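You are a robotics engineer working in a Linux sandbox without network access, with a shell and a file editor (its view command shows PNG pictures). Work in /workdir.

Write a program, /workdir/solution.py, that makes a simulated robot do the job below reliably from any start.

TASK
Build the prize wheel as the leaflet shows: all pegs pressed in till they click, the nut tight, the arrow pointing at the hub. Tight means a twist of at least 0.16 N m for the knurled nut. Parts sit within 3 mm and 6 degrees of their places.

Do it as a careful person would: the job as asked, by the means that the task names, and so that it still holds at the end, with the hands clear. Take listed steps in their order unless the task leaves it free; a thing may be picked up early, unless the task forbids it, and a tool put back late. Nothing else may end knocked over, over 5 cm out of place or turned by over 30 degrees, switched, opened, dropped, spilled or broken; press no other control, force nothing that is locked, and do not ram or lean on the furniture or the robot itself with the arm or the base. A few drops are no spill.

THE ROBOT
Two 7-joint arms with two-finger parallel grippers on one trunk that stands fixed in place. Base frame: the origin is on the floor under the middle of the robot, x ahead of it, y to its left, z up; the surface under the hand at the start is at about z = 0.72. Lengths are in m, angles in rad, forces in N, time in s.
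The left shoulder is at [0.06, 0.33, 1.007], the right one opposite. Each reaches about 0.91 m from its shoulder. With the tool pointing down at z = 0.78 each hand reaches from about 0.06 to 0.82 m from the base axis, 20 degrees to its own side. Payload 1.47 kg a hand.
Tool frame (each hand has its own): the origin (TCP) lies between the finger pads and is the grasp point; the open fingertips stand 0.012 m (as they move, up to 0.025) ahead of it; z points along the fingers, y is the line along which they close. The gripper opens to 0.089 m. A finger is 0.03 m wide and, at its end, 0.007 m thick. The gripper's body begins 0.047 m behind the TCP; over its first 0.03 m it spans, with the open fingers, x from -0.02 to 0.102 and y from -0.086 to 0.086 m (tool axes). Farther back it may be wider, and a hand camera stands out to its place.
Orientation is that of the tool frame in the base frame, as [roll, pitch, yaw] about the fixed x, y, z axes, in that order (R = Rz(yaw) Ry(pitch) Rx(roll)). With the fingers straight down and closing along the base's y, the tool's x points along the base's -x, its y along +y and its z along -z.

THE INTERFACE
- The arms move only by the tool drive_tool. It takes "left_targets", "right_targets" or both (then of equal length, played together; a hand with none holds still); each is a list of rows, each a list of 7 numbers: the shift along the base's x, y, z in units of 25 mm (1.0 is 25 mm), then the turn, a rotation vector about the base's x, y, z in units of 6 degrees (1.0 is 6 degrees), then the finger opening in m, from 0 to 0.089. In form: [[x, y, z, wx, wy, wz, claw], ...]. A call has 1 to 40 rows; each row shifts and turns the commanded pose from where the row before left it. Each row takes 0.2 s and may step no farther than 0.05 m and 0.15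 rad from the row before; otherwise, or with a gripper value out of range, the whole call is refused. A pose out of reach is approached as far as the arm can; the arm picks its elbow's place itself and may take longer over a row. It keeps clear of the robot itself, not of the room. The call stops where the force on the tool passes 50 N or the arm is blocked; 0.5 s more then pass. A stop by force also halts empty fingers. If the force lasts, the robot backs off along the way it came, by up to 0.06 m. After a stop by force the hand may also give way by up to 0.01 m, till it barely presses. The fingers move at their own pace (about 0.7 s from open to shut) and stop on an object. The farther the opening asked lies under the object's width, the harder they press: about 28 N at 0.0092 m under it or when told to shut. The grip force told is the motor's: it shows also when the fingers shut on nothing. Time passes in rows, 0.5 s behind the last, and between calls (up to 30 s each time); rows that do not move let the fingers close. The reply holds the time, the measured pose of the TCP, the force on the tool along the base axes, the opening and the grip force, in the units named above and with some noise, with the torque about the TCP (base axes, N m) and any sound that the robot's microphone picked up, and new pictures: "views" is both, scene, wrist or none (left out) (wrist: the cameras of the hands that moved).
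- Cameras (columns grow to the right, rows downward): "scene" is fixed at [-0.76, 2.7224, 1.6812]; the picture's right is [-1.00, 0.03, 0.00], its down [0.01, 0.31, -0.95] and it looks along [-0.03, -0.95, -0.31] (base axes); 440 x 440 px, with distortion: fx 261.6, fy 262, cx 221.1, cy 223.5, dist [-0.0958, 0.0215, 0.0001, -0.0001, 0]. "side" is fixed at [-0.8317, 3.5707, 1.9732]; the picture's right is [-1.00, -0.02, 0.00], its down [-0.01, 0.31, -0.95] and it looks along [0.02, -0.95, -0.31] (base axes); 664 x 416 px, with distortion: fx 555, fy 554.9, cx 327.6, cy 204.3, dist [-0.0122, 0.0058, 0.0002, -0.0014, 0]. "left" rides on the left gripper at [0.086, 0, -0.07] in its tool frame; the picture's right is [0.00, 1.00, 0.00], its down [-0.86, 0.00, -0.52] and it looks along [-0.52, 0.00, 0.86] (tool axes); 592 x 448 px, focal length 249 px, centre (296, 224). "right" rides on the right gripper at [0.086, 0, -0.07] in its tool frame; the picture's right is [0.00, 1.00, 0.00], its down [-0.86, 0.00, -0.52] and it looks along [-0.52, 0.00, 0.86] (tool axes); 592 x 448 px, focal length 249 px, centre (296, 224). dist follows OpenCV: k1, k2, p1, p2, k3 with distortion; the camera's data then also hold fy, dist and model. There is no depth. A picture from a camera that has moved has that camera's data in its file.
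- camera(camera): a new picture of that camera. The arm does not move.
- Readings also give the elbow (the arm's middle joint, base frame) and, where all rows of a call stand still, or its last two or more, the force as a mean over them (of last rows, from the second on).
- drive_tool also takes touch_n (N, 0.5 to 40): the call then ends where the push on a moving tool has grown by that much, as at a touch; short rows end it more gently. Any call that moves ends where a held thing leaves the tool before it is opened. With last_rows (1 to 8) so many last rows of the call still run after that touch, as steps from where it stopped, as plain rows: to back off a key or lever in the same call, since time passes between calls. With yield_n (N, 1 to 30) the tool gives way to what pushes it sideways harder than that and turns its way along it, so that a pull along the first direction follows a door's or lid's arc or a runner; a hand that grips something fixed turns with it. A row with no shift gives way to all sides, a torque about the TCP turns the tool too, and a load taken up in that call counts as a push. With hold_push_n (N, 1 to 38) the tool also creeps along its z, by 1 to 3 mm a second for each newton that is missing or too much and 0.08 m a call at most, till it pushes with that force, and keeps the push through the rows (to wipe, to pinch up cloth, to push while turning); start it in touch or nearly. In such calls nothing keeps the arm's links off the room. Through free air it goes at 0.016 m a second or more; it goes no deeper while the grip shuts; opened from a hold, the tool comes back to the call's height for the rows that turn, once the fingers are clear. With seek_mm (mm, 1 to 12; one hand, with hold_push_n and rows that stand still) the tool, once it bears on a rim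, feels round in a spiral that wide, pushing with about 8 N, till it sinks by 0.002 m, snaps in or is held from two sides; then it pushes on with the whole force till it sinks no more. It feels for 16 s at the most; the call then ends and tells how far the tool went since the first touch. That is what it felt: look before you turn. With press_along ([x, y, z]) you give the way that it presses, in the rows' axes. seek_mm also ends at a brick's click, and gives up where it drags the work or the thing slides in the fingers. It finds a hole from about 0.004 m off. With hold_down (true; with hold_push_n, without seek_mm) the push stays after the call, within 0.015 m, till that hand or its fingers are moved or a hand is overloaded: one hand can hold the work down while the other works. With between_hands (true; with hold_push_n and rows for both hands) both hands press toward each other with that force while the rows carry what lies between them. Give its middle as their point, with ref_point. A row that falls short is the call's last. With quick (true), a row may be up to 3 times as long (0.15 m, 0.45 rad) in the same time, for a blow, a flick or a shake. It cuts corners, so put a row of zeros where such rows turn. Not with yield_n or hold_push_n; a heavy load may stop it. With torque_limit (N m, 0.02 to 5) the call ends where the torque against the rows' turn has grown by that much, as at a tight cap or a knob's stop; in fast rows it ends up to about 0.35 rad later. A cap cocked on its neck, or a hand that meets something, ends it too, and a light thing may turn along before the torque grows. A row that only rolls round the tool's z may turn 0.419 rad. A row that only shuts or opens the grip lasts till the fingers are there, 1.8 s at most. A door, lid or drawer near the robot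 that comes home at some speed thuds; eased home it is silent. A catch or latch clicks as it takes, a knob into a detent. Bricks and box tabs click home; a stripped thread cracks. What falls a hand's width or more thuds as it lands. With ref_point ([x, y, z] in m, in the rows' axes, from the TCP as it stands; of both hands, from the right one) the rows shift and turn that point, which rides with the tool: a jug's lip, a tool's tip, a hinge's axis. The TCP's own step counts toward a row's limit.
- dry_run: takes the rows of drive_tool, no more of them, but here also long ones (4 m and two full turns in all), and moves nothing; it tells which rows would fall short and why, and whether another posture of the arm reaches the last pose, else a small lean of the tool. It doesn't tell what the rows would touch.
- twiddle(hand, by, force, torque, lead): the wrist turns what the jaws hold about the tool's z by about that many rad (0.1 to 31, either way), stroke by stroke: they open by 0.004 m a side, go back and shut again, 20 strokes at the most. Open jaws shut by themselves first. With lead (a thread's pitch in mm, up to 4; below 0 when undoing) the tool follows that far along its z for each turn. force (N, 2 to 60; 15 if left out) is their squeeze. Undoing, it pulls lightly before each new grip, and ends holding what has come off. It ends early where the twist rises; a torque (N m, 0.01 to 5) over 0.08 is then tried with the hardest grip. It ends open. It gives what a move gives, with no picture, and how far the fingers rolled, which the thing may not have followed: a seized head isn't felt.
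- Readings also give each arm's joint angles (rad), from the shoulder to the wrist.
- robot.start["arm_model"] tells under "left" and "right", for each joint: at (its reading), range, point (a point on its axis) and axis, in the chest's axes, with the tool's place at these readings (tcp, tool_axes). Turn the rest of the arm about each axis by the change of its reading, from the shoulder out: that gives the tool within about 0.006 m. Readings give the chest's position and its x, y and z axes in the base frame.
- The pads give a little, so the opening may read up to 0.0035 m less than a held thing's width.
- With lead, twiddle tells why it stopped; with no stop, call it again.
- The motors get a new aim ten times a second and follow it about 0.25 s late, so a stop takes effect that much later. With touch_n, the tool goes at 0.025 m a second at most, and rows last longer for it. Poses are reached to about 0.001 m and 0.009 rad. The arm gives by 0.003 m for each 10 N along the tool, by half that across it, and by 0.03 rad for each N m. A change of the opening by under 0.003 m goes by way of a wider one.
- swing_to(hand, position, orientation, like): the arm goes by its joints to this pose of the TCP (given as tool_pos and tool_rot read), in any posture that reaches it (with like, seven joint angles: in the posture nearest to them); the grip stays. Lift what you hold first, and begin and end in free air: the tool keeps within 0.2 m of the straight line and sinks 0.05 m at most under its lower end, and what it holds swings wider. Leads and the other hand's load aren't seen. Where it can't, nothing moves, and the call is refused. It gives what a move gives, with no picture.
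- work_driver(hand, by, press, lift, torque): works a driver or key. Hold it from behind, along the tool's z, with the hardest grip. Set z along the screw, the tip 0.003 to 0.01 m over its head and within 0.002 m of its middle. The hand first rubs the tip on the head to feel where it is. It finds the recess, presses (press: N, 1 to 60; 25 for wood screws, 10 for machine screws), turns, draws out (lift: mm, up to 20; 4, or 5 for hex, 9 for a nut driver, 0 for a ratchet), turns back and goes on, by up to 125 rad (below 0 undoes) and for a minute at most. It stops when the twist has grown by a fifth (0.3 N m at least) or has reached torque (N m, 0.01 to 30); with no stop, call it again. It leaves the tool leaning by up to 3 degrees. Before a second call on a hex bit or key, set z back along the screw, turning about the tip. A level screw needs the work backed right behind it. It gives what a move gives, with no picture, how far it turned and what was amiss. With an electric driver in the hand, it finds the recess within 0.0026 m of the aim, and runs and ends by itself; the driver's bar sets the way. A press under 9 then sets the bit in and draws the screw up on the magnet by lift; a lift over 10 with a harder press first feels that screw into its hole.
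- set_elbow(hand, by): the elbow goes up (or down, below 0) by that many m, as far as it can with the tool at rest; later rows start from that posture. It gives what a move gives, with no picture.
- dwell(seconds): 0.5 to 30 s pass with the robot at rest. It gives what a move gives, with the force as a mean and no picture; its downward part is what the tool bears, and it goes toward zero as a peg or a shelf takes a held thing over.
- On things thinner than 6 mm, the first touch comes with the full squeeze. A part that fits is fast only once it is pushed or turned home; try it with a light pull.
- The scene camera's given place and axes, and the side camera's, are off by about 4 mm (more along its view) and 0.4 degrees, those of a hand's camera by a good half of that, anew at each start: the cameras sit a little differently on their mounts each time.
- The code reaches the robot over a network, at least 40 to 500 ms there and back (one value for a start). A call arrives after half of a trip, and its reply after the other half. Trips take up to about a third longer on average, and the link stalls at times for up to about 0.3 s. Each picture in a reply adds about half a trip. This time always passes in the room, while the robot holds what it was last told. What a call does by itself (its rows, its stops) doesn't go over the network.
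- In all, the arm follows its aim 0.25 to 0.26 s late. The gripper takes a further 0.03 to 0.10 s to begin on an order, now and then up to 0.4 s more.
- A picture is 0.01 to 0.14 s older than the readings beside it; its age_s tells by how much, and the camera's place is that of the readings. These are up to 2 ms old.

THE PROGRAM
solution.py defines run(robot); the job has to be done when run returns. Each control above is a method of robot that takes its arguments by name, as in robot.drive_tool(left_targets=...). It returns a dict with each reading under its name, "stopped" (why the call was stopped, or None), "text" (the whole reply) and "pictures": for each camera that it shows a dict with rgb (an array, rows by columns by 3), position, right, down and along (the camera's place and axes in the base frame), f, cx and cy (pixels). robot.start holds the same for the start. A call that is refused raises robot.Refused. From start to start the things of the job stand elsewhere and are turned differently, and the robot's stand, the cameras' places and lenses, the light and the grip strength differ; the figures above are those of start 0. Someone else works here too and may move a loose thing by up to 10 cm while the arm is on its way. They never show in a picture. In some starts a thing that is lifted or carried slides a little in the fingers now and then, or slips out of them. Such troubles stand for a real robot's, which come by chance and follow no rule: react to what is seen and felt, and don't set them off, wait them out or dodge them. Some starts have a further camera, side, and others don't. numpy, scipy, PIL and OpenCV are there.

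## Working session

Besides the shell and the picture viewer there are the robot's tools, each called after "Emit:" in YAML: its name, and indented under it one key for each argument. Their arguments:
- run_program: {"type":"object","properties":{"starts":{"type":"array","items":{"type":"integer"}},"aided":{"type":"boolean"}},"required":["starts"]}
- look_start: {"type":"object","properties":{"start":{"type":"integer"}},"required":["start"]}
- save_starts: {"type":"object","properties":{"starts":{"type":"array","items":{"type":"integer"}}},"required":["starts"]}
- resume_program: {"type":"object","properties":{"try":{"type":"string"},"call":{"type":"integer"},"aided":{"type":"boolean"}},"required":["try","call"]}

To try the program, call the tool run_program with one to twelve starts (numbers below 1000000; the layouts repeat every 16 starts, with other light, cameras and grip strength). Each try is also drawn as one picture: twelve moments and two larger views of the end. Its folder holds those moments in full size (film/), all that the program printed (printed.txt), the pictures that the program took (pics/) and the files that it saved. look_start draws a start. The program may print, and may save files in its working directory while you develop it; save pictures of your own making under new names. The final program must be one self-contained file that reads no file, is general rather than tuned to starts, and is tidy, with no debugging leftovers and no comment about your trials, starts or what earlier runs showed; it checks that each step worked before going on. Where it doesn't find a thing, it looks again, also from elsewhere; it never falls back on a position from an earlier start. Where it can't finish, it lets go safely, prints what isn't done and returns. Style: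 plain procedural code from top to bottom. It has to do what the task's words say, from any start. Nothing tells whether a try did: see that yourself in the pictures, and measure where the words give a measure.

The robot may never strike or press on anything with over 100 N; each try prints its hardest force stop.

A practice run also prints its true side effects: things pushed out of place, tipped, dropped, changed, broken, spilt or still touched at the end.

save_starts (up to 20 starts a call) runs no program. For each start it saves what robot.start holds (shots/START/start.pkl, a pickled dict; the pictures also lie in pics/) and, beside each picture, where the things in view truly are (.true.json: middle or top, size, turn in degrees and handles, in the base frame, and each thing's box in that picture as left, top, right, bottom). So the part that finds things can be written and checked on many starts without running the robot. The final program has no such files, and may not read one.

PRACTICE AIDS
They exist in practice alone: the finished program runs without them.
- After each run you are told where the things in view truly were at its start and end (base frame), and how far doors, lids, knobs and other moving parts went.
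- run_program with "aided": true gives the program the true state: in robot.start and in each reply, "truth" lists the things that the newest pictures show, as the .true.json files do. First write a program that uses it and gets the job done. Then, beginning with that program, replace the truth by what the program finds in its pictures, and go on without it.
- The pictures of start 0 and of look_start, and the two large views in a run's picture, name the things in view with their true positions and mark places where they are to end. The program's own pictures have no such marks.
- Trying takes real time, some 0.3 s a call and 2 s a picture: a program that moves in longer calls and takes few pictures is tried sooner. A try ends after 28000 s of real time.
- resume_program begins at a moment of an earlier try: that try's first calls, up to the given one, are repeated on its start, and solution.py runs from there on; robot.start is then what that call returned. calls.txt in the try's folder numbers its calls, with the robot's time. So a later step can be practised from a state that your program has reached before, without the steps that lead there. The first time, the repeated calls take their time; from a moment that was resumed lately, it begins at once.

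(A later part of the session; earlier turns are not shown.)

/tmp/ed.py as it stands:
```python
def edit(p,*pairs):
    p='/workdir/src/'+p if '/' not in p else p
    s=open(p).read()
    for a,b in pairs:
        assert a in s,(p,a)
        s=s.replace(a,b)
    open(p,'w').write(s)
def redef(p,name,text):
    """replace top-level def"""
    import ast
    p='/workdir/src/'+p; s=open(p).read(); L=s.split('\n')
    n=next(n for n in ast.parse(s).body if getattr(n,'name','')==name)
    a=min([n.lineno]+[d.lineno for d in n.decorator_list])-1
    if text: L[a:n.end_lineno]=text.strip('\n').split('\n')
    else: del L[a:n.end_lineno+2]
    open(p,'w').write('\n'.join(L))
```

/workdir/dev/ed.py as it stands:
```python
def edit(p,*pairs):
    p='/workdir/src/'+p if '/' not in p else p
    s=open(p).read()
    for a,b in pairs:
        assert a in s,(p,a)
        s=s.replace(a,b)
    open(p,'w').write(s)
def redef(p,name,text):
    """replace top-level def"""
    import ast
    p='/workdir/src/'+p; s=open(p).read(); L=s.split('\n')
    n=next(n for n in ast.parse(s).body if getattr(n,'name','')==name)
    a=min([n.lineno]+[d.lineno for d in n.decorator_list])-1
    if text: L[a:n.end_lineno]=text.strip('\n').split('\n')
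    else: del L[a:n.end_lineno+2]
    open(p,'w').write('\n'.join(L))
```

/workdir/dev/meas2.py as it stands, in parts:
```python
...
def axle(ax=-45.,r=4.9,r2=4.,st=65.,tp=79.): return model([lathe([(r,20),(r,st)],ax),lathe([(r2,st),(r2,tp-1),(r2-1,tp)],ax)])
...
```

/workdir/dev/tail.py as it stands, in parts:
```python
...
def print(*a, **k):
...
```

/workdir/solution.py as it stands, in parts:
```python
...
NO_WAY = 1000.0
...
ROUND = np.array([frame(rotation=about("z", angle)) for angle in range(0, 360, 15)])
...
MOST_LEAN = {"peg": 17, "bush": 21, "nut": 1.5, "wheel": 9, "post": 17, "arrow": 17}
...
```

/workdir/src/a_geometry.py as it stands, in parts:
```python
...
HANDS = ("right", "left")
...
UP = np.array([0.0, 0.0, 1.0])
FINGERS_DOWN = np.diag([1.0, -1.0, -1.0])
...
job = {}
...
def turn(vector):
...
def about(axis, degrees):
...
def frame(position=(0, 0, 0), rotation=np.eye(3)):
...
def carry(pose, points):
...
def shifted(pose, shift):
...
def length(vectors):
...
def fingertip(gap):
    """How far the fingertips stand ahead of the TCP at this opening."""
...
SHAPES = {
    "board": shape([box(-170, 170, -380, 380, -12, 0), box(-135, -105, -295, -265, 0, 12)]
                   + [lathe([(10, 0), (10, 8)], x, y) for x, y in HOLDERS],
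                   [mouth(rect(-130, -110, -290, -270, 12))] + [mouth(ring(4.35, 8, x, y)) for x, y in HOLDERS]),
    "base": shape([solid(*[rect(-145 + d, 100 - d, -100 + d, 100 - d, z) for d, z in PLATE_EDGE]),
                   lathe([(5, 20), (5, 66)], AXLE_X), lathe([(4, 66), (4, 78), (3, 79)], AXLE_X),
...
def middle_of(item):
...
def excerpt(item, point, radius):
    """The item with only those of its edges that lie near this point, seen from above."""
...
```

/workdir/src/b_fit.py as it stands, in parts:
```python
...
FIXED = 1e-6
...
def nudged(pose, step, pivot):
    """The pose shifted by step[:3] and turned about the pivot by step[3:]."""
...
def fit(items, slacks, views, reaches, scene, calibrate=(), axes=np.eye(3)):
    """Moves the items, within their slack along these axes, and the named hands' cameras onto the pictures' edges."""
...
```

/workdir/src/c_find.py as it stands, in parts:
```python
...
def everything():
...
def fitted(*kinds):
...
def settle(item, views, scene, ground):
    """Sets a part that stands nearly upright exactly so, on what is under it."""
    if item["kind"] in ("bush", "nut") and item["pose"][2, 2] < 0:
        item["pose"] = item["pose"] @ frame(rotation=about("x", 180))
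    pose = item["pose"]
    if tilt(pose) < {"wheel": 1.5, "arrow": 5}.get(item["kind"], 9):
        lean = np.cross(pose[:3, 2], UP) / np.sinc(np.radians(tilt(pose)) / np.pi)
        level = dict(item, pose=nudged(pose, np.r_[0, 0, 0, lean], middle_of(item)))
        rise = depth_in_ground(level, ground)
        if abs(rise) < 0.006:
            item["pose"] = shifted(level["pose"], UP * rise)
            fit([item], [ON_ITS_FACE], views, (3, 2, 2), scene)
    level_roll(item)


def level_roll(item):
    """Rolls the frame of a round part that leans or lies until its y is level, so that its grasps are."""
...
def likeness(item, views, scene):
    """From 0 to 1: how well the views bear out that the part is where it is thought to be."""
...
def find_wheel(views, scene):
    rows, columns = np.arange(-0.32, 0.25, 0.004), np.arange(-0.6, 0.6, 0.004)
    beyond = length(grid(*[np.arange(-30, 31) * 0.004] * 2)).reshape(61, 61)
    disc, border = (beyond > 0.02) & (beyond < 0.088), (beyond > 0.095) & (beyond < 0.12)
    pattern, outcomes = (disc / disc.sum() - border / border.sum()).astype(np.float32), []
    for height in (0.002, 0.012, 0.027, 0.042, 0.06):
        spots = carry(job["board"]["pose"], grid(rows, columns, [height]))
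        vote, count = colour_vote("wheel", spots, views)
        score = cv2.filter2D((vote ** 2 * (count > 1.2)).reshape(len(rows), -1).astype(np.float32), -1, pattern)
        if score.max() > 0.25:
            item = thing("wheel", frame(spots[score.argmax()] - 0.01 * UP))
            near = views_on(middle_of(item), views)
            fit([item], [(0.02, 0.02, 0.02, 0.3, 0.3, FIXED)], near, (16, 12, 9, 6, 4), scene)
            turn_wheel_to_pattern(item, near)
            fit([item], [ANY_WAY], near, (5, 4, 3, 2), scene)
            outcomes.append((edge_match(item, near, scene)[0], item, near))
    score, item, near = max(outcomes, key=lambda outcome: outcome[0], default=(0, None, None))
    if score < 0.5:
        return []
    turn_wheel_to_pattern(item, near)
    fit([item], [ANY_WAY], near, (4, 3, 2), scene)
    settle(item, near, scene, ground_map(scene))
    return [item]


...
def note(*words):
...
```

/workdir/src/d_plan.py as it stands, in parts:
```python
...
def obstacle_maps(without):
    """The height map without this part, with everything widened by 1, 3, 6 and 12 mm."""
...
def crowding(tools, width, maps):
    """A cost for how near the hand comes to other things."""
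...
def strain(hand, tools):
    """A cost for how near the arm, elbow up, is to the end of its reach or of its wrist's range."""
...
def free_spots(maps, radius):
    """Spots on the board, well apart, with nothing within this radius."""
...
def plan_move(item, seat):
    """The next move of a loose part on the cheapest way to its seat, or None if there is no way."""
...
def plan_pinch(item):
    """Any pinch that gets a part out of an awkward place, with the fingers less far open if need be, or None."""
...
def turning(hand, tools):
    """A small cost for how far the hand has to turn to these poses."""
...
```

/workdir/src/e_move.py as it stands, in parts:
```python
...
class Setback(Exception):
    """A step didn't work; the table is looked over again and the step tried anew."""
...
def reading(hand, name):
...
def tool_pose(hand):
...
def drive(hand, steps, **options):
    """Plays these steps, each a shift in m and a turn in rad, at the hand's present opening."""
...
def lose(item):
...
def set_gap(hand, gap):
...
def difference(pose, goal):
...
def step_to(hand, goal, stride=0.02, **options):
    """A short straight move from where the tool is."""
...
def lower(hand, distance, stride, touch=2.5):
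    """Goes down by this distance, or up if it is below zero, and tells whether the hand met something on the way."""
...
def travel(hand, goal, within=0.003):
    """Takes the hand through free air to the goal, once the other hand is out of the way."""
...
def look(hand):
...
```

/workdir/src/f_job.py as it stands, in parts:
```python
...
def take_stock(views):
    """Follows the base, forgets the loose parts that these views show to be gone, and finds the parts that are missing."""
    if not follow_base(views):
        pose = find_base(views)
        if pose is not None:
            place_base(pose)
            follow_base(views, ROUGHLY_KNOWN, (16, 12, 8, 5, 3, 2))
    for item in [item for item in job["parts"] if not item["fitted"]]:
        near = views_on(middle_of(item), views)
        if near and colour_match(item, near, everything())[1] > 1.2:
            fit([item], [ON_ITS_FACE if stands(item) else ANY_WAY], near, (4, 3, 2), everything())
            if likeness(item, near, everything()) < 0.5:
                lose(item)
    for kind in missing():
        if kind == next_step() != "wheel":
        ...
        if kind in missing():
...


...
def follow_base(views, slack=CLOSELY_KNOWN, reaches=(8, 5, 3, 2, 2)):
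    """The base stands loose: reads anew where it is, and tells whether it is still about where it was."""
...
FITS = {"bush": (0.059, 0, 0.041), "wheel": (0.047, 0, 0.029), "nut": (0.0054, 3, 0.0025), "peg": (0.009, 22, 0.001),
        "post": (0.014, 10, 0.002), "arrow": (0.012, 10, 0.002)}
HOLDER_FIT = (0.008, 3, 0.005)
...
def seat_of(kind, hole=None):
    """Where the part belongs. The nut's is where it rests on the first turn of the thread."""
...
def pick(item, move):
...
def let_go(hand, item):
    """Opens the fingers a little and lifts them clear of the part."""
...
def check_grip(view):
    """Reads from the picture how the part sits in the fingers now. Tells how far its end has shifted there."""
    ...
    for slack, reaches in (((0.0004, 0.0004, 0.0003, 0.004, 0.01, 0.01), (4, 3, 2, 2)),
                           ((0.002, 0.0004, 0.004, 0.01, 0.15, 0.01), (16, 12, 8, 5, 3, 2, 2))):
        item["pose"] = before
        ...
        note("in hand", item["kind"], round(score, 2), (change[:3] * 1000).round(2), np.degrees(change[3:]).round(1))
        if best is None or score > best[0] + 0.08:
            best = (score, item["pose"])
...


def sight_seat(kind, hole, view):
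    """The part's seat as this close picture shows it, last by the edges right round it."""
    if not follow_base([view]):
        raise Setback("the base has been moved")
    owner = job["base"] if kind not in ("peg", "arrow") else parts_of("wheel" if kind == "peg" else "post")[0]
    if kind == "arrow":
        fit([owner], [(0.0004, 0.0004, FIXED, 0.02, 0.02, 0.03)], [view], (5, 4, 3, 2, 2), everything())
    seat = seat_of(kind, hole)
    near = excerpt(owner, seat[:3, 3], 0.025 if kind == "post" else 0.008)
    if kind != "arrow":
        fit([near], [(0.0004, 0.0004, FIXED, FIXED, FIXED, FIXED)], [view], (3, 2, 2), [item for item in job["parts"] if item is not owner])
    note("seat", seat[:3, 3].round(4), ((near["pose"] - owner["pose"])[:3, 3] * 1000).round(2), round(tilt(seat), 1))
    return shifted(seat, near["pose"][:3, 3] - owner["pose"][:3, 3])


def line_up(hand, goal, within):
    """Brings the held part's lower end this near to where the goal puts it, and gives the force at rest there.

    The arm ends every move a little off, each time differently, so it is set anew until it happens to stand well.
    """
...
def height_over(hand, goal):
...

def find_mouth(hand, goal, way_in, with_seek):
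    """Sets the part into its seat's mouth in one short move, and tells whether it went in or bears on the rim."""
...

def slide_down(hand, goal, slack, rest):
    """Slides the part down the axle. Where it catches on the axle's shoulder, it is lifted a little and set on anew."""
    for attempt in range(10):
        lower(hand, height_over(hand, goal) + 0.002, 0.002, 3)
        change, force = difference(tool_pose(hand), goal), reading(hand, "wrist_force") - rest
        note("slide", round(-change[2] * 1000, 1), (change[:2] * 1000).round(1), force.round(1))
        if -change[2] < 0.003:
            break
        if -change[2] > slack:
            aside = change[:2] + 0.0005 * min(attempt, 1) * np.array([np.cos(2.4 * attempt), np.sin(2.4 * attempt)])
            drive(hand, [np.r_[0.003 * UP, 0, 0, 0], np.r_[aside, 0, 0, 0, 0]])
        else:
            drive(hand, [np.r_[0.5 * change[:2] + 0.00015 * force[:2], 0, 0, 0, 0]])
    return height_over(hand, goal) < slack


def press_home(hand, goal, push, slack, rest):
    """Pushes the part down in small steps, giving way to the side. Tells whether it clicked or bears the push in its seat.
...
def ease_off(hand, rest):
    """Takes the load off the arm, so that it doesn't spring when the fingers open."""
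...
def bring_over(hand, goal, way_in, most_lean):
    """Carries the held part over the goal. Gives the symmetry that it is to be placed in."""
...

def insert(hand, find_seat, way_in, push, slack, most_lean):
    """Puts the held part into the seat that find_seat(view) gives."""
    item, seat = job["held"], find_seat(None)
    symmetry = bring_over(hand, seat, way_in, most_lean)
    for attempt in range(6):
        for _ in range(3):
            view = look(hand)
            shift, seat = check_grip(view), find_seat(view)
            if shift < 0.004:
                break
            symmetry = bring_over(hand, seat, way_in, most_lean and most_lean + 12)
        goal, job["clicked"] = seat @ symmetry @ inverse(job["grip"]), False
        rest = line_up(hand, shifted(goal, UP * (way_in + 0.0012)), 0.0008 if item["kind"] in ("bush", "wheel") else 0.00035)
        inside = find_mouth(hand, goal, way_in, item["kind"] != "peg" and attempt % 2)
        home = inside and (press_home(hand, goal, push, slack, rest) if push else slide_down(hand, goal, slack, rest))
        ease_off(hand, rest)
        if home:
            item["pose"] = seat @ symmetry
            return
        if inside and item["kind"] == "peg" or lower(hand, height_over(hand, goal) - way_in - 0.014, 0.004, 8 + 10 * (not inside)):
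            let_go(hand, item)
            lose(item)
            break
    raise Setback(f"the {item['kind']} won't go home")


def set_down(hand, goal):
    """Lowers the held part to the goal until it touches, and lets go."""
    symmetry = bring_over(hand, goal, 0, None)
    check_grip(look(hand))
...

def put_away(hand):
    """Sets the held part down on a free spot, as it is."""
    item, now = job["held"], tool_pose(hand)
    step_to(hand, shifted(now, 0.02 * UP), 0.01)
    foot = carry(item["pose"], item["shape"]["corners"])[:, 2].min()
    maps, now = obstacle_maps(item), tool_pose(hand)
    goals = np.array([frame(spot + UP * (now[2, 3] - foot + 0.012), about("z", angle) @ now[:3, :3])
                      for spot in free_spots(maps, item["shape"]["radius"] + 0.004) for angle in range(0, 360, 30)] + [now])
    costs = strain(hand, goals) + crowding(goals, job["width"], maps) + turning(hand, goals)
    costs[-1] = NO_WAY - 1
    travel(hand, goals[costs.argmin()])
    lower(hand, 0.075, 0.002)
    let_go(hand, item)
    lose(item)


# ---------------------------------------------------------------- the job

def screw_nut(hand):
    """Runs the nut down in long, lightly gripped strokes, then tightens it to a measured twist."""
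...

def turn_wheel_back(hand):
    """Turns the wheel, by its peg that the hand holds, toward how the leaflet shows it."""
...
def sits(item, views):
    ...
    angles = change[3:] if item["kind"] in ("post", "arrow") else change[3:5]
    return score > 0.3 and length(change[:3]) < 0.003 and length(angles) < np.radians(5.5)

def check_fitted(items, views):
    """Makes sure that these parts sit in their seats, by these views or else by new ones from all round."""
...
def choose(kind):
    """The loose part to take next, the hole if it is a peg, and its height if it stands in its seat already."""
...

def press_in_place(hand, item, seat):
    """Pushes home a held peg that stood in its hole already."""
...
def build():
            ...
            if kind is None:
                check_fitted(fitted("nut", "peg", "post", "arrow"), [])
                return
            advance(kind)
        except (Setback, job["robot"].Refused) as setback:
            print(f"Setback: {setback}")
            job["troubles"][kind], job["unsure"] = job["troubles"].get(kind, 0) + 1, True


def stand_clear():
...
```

```bash
cd /workdir && grep -h 'in hand' runs/01[23]_*/log.txt | tr -d '[]' | awk 'NR%2==1{a=$4; t=$5" "$6" "$7" "$9} NR%2==0{ if (($3!="peg" && $3!="wheel") || $4-a>0.07 || a<0.5) print $3,a,$4,"|",t,"|",$5,$6,$7,$9}' | sort | head -70
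```

```text
arrow 0.56 0.61 | -0.22 -0.03 -0.08 -0. | -1.83 0.07 1.35 -0.6
arrow 0.58 0.65 | -0.07 -0.11 0.15 -0.3 | -1.93 -0.02 1.72 -1.2
arrow 0.63 0.65 | -0.52 0.04 -0.22 -0.5 | -0.32 0.06 -0.46 -0.7
arrow 0.67 0.71 | 0.28 -0.22 0.33 -0.1 | -0.91 -0.4 1.74 -0.8
bush 0.52 0.64 | -0.27 0.19 -0.12 -0.3 | -1.47 0.22 1.12 -2.7
bush 0.59 0.64 | 0.22 -0.01 0.11 -0.3 | -0.14 0.01 0.47 -1.9
bush 0.59 0.65 | 0.09 0.25 0.04 -0.3 | -0.36 0.24 0.53 -2.4
bush 0.59 0.68 | -0.84 0.01 -0.39 0.1 | -0.96 0.02 -0.48 1.2
bush 0.62 0.68 | -0.5 0.44 -0.16 0.2 | -0.98 0.54 0.25 0.6
bush 0.66 0.66 | 0.23 -0.13 0.05 -0.3 | 0.31 -0.12 -0.05 -0.6
bush 0.68 0.71 | -0.13 0.15 0.09 0.2 | -0.87 0.14 0.97 0.3
bush 0.68 0.73 | -0.51 0.03 -0.1 0.3 | -1.48 0.05 0.89 0.1
bush 0.69 0.72 | -0.39 -0.35 -0.05 0.3 | -1.12 -0.34 0.72 0.2
bush 0.72 0.73 | -0.31 -0.53 -0.09 0.4 | -0.36 -0.54 -0.03 0.6
nut 0.32 0.39 | -0.22 -0.01 -0.09 0.3 | -1.5 0.45 1.17 1.7
nut 0.33 0.45 | -0.05 0.64 0.07 0.2 | -1.54 0.49 1.26 1.2
nut 0.45 0.54 | -0.9 -0.28 -0.58 -0.1 | -2.1 -0.33 0.19 -1.2
nut 0.55 0.46 | -0.35 -0.29 -0.04 0.6 | -2.6 -0.24 0.6 -9.5
nut 0.57 0.59 | -0.48 -0.03 -0.25 0.1 | -1.06 0.03 0.2 -0.
nut 0.6 0.63 | -0.19 -0.17 0.02 0.3 | -1.06 -0.2 0.81 0.
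nut 0.62 0.68 | -0.18 -0.27 -0.04 0.2 | -1.63 -0.42 1.18 -0.4
nut 0.63 0.65 | -0.04 -0.32 0.07 0.4 | -0.7 -0.45 0.77 0.5
nut 0.66 0.66 | -0.07 -0.03 -0.01 0. | -0.48 -0.07 0.34 -0.2
peg 0.25 0.67 | 0.17 -0.09 0.08 0. | -0.12 0.43 1.51 -0.8
peg 0.26 0.6 | -0.26 -0.13 -0.15 0. | -0.69 -0.48 -1.11 -1.4
peg 0.33 0.74 | -0.44 0.02 -0.23 -0. | -0.54 0.01 -1.44 -1.1
peg 0.49 0.66 | -0.22 -0.13 -0.15 0. | 0.46 -0.17 -1.03 0.9
peg 0.58 0.7 | 0.17 -0.28 0.12 -0.1 | -0.06 -0.4 0.54 -0.7
peg 0.59 0.68 | -0.3 0.78 -0.06 -0.1 | -1.46 0.73 0.65 -0.7
peg 0.59 0.68 | -0.32 -0.35 -0.15 -0.1 | -0.4 -0.34 -0.83 -1.5
peg 0.61 0.71 | -0.36 -0.2 -0.21 0. | 0.04 -0.18 -1.06 -0.4
peg 0.61 0.74 | -0.49 0.06 -0.27 -0. | -0.38 0.05 -1.02 -0.8
peg 0.62 0.74 | -0.06 -0.05 0.05 -0.2 | -0.71 -0.03 -0.35 -2.5
peg 0.63 0.76 | -0.04 -0.07 0.1 -0.3 | -0.6 -0.13 0.08 -1.8
peg 0.64 0.73 | -0.43 -0.41 -0.25 0. | -0.35 -0.44 -0.97 -0.8
peg 0.66 0.74 | -0.32 0.2 -0.12 -0.1 | -0.79 0.19 -0.23 -1.2
peg 0.67 0.77 | -0.15 -0.26 -0.01 -0.1 | -0.59 -0.3 -0.26 -1.6
peg 0.68 0.77 | 0.07 0.06 0.14 -0.2 | -0.36 0.05 0.13 -1.5
peg 0.69 0.77 | -0.34 -0.13 -0.19 0. | -0. -0.18 -0.79 0.1
post 0.63 0.69 | 0.58 0.34 0.19 0.4 | -0.13 0.45 1.54 1.
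post 0.64 0.68 | 0.1 0.42 0.26 -0.1 | -0.24 0.57 0.9 0.4
post 0.73 0.7 | -0.17 0.15 -0.18 0.4 | -0.97 0.19 1.17 1.3
```

```bash
cd /workdir/dev && cat > /tmp/e5.py <<'EOF'
from ed import *
edit('f_job.py',
('((0.002, 0.0004, 0.004, 0.01, 0.15, 0.01), (16,','((0.001, 0.0004, 0.004, 0.01, 0.15, 0.01), (16,'),
('score > best[0] + 0.08','score > best[0] + 0.15'),
('''            if likeness(item, near, everything()) < 0.5:
''','''            level_roll(item)
            if likeness(item, near, everything()) < 0.5:
'''))
redef('f_job.py','sight_seat','''
def sight_seat(kind, hole, view):
    """The part's seat as this close picture shows it, last by the edges right round it. Wheel and post lean in their play."""
    if not follow_base([view]):
        raise Setback("the base has been moved")
    if kind == "arrow":
        fit(fitted("post"), [(0.0004, 0.0004, FIXED, 0.02, 0.02, 0.03)], [view], (5, 4, 3, 2, 2), everything())
        return seat_of(kind)
    seat, owner = seat_of(kind, hole), fitted("wheel")[0] if kind == "peg" else job["base"]
    seen, others = dict(owner), [item for item in job["parts"] if item is not owner]
    if kind == "peg":
        fit([seen], [(0.001, 0.001, FIXED, 0.015, 0.015, 0.02)], [view], (4, 3, 2, 2), others)
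    seen = excerpt(seen, seat[:3, 3], 0.025 if kind == "post" else 0.008)
    fit([seen], [(0.0004, 0.0004, FIXED, FIXED, FIXED, FIXED)], [view], (3, 2, 2), others)
    opening = seat[:3, 3] + FITS[kind][0] * UP
    shift = carry(seen["pose"] @ inverse(owner["pose"]), opening) - opening
    note("seat", seat[:3, 3].round(4), (shift * 1000).round(2))
    return shifted(seat, shift)
''')
redef('f_job.py','slide_down','''
def slide_down(hand, goal, slack, rest):
    """Slides the part down the axle. Where it catches on the axle's shoulder, it is pushed, or lifted and set on anew."""
    for attempt in range(7):
        lower(hand, height_over(hand, goal) + 0.002, 0.002, 3)
        caught = height_over(hand, goal)
        note("slide", round(caught * 1000, 1))
        if caught < 0.003:
            break
        press_home(hand, shifted(goal, UP * max(caught, 0.004)), 7, 0, rest)
        if height_over(hand, goal) > caught - 0.003:
            if caught < slack:
                break
            aside = difference(tool_pose(hand), goal)[:3] * (1, 1, 0) + side_step(attempt)
            drive(hand, [np.r_[0.007 * UP, 0, 0, 0], np.zeros(6), np.r_[aside, 0, 0, 0]])
    return height_over(hand, goal) < slack
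''')
edit('f_job.py',('''def find_mouth(''','''def side_step(attempt):
    """None at first, then a small step to a new side each time, in case the aim is a little off."""
    return turn(UP * 2.4 * attempt) @ (0.0006 * (attempt > 1), 0, 0)


def find_mouth('''))
redef('f_job.py','insert','''
def insert(hand, find_seat, way_in, push, slack, most_lean):
    """Puts the held part into the seat that find_seat(view) gives. A peg that has gone in is never drawn out again."""
    item, seat = job["held"], find_seat(None)
    symmetry, is_peg = bring_over(hand, seat, way_in, most_lean), item["kind"] == "peg"
    for attempt in range(9):
        for _ in range(3):
            view = look(hand)
            shift, seat = check_grip(view), find_seat(view)
            if shift < 0.004:
                break
            symmetry = bring_over(hand, seat, way_in, most_lean and most_lean + 12)
        goal, job["clicked"] = shifted(seat, side_step(attempt)) @ symmetry @ inverse(job["grip"]), False
        rest = line_up(hand, shifted(goal, UP * (way_in + 0.001)), 0.00035 if push else 0.0008)
        inside = find_mouth(hand, goal, way_in, attempt % 2 and not is_peg)
        home = inside and (press_home(hand, goal, push, slack, rest) if push else slide_down(hand, goal, slack, rest))
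        ease_off(hand, rest, 2.5 if inside else 12)
        if home or (inside and is_peg):
            item["pose"] = seat @ symmetry
            return
        rise = way_in + 0.014 - height_over(hand, goal)
        if not inside:
            drive(hand, [np.r_[UP * (rise + 0.003), 0, 0, 0]])
        elif lower(hand, -rise, 0.004, 8):
            let_go(hand, item)
            lose(item)
            break
    raise Setback(f"the {item['kind']} won't go home")
''')
edit('f_job.py',('''        ease_off(hand, rest, 2.5 if inside else 12)
''','''        if inside:
            ease_off(hand, rest)
'''))
redef('f_job.py','put_away','''
def put_away(hand):
    """Sets the held part down as it is, on a free spot with room round it."""
    item = job["held"]
    step_to(hand, shifted(tool_pose(hand), 0.02 * UP), 0.01)
    maps, now = obstacle_maps(item), tool_pose(hand)
    over_foot = now[2, 3] - carry(item["pose"], item["shape"]["corners"])[:, 2].min()
    for room in (0.03, 0.018, 0.004):
        goals = np.array([frame(spot + UP * (over_foot + 0.012) + about("z", angle) @ (now[:3, 3] - middle_of(item)) * (1, 1, 0),
                                about("z", angle) @ now[:3, :3])
                          for spot in free_spots(maps, item["shape"]["radius"] + room) for angle in range(0, 360, 30)])
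        costs = strain(hand, goals) + crowding(goals, job["width"], maps) + turning(hand, goals) if len(goals) else [NO_WAY]
        if min(costs) < NO_WAY:
            travel(hand, goals[np.argmin(costs)])
            break
    lower(hand, 0.15, 0.002)
    let_go(hand, item)
    lose(item)
''')
redef('f_job.py','turn_wheel_back','''
def wheel_error():
    return difference(fitted("wheel")[0]["pose"], seat_of("wheel"))[5]


def set_wheel():
    """Turns the wheel by its nearest peg to stand as the leaflet shows it."""
    peg, hub = min(fitted("peg"), key=lambda item: middle_of(item)[0]), fitted("wheel")[0]["pose"][:3, 3]
    move, spin = plan_move(peg, peg["pose"]), np.clip(wheel_error(), -0.5, 0.5)
    if move is None:
        raise Setback("no way to turn the wheel")
    hand = move["hand"]
    pick(peg, move)
    start, job["held"] = tool_pose(hand), None
    poses = [nudged(start, np.r_[0, 0, 0, UP * angle], hub) for angle in np.linspace(0, spin, int(abs(spin) / 0.04) + 2)]
    drive(hand, [difference(a, b) for a, b in zip(poses, poses[1:])], touch_n=6)
    spin = difference(start, tool_pose(hand))[5]
    note("turned wheel", np.degrees(spin).round(1))
    for item in fitted("wheel", "peg"):
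        item["pose"] = nudged(item["pose"], np.r_[0, 0, 0, UP * spin], hub)
    let_go(hand, peg)
''')
redef('f_job.py','press_in_place','''
def push_peg(peg, seat):
    """Presses a peg that stands in its hole home with the shut fingertips."""
    tools = frame(seat[:3, 3] + UP * (SHAPES["peg"]["corners"][:, 2].max() + fingertip(0))) @ ROUND @ frame(rotation=FINGERS_DOWN)
    costs = crowding(tools, 0.0, obstacle_maps(peg)) + [strain(hand, tools) + turning(hand, tools) + (hand != job["hand"]) for hand in HANDS]
    if costs.min() >= NO_WAY:
        raise Setback("no way to press the peg")
    side, index = np.unravel_index(costs.argmin(), costs.shape)
    hand, goal = HANDS[side], tools[index]
    job["gap"][hand] = 0.0
    travel(hand, shifted(goal, 0.02 * UP), 0.0015)
    drive(hand, [np.zeros(6)] * 3)
    rest, job["clicked"] = reading(hand, "wrist_force"), False
    lower(hand, 0.022, 0.002)
    press_home(hand, goal, FITS["peg"][1], 0, rest)
    ease_off(hand, rest)
    job["gap"][hand] = 0.0
    step_to(hand, shifted(goal, 0.02 * UP))
    set_gap(hand, 0.04)
''')
redef('f_job.py','advance','''
def bring_to_seat(item, hole):
    """Takes the part to its seat and keeps hold of it there, or else sets it down where it is better to get at. Tells which."""
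    kind = item["kind"]
    move = plan_move(item, seat_of(kind, hole)) or plan_pinch(item)
    if move is None:
        lose(item)
        raise Setback(f"no way to grasp the {kind}")
    hand = move["hand"]
    pick(item, move)
    if move["goal"] is None:
        put_away(hand)
        job["unsure"] = True
    elif move["depth"] is None:
        insert(hand, lambda view: sight_seat(kind, hole, view) if view else seat_of(kind, hole), *FITS[kind], MOST_LEAN[kind] + 2)
        return True
    elif move["depth"]:
        insert(hand, lambda view: move["goal"], *HOLDER_FIT, None)
        let_go(hand, item)
    else:
        set_down(hand, move["goal"])
    item["pose"] = move.get("after", item["pose"])
    return False


def advance(kind):
    """One move of one part: into its seat, or to a resting place on the way there."""
    item, hole, height = choose(kind)
    job.update(room=FINGER_ROOMS[0], clicked=False)
    if height is None or (height > 0.002 and kind not in ("peg", "nut")):
        if not bring_to_seat(item, hole):
            return
    elif kind == "nut":
        move = plan_move(item, item["pose"])
        if move is None:
            raise Setback("no way to grasp the nut")
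        pick(item, move)
    if kind == "nut":
        screw_nut(job["hand"])
    elif job["held"]:
        let_go(job["hand"], item)
    if kind == "peg":
        item["pose"] = seat_of(kind, hole)
        if not job["clicked"]:
            push_peg(item, item["pose"])
    item.update(fitted=True, hole=hole)
    if kind != "peg" or not job["clicked"]:
        check_fitted([item], [look(job["hand"])])
    job["troubles"][kind] = 0
    print(f"{kind} fitted")
''')
edit('f_job.py',
('''    job["gap"][hand] = 0.0
    step_to(hand, shifted(goal, 0.02 * UP))
''','''    step_to(hand, shifted(goal, 0.02 * UP))
'''),
('''                check_fitted(fitted("nut", "peg", "post", "arrow"), [])
                return
            advance(kind)
''','''                check_fitted(fitted("nut", "peg", "post", "arrow"), [])
                if abs(wheel_error()) < np.radians(3.5):
                    return
                set_wheel()
                job["troubles"][kind] = job["troubles"].get(kind, 0) + 1
            else:
                advance(kind)
'''),
('''    return score > 0.3 and length(change[:3]) < 0.003 and length(angles) < np.radians(5.5)''',
 '''    return score > 0.3 and length(change[:2]) < 0.003 and abs(change[2]) < 0.002 and length(angles) < np.radians(5.5)'''),
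)
edit('c_find.py',('for height in (0.002, 0.012, 0.027, 0.042, 0.06):','for height in (0.002, 0.012, 0.027, 0.042, 0.06, 0.08):'))
EOF
PYTHONPATH=. python /tmp/e5.py && cd .. && python dev/build.py debug && python dev/lint.py; grep -h '^fitted' runs/013_*/log.txt | tr -d '[]' | awk '{print $2,$3,$4,$5,$6,"|",$7,$8,$9}' | sort | awk '$1!="peg" || $2<0.55 || $5>1 || $5<-1' | head -50
```

```text
1980 lines
undefined set()
unused set()
arrow 0.7 0.1 -0.1 0.2 | 0.1 -1.2 -0.1
arrow 0.71 0.1 -0.4 -0.7 | 0.2 -0.5 -0.4
arrow 0.75 1.3 -0.7 0.9 | -0.1 -0.2 -0.3
arrow 0.77 0.1 -0.5 -2. | 0.3 0.7 -0.5
bush 0.66 -0.2 -0.3 0.1 | 1.2 -0.2 0.3
bush 0.7 -0.3 -0.4 -0.9 | 0.9 -0.4 0.1
bush 0.71 -0.2 -0.1 -0.3 | -0.1 0.4 0.2
bush 0.73 0.3 -0.4 -0.5 | 0.2 0.8 -0.1
nut 0.53 -0.3 -0. -0.3 | 0.5 -0.3 -0.1
nut 0.57 -0.3 0. 0.3 | 0.4 -0.2 0.2
nut 0.59 -0.3 0. -0.4 | 0.5 -0.3 0.
nut 0.6 0. -0. -0.3 | 0.3 0.3 -0.1
nut 0.6 0. -0. -0.5 | -0.2 0.4 0.2
nut 0.61 -0. -0.1 0.3 | 0.3 0.5 -0.1
post 0.44 -0.1 0. -0. | -0.1 0.1 0.8
post 0.49 -0.1 0.1 0.1 | 0.4 0.4 -1.5
post 0.72 0. -0.4 -0.9 | -0.2 0.2 0.2
post 0.75 -0.1 0.1 0.1 | -0.3 0.1 0.2
wheel 0.53 -0.1 0. 0.5 | -0.1 0.2 -0.2
wheel 0.54 -0. -0. 0. | -0.1 0.1 -0.
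wheel 0.55 0.1 0.1 -0.6 | 0.2 0.1 0.1
wheel 0.58 0.1 0. -0.3 | -0. 0.1 0.
```

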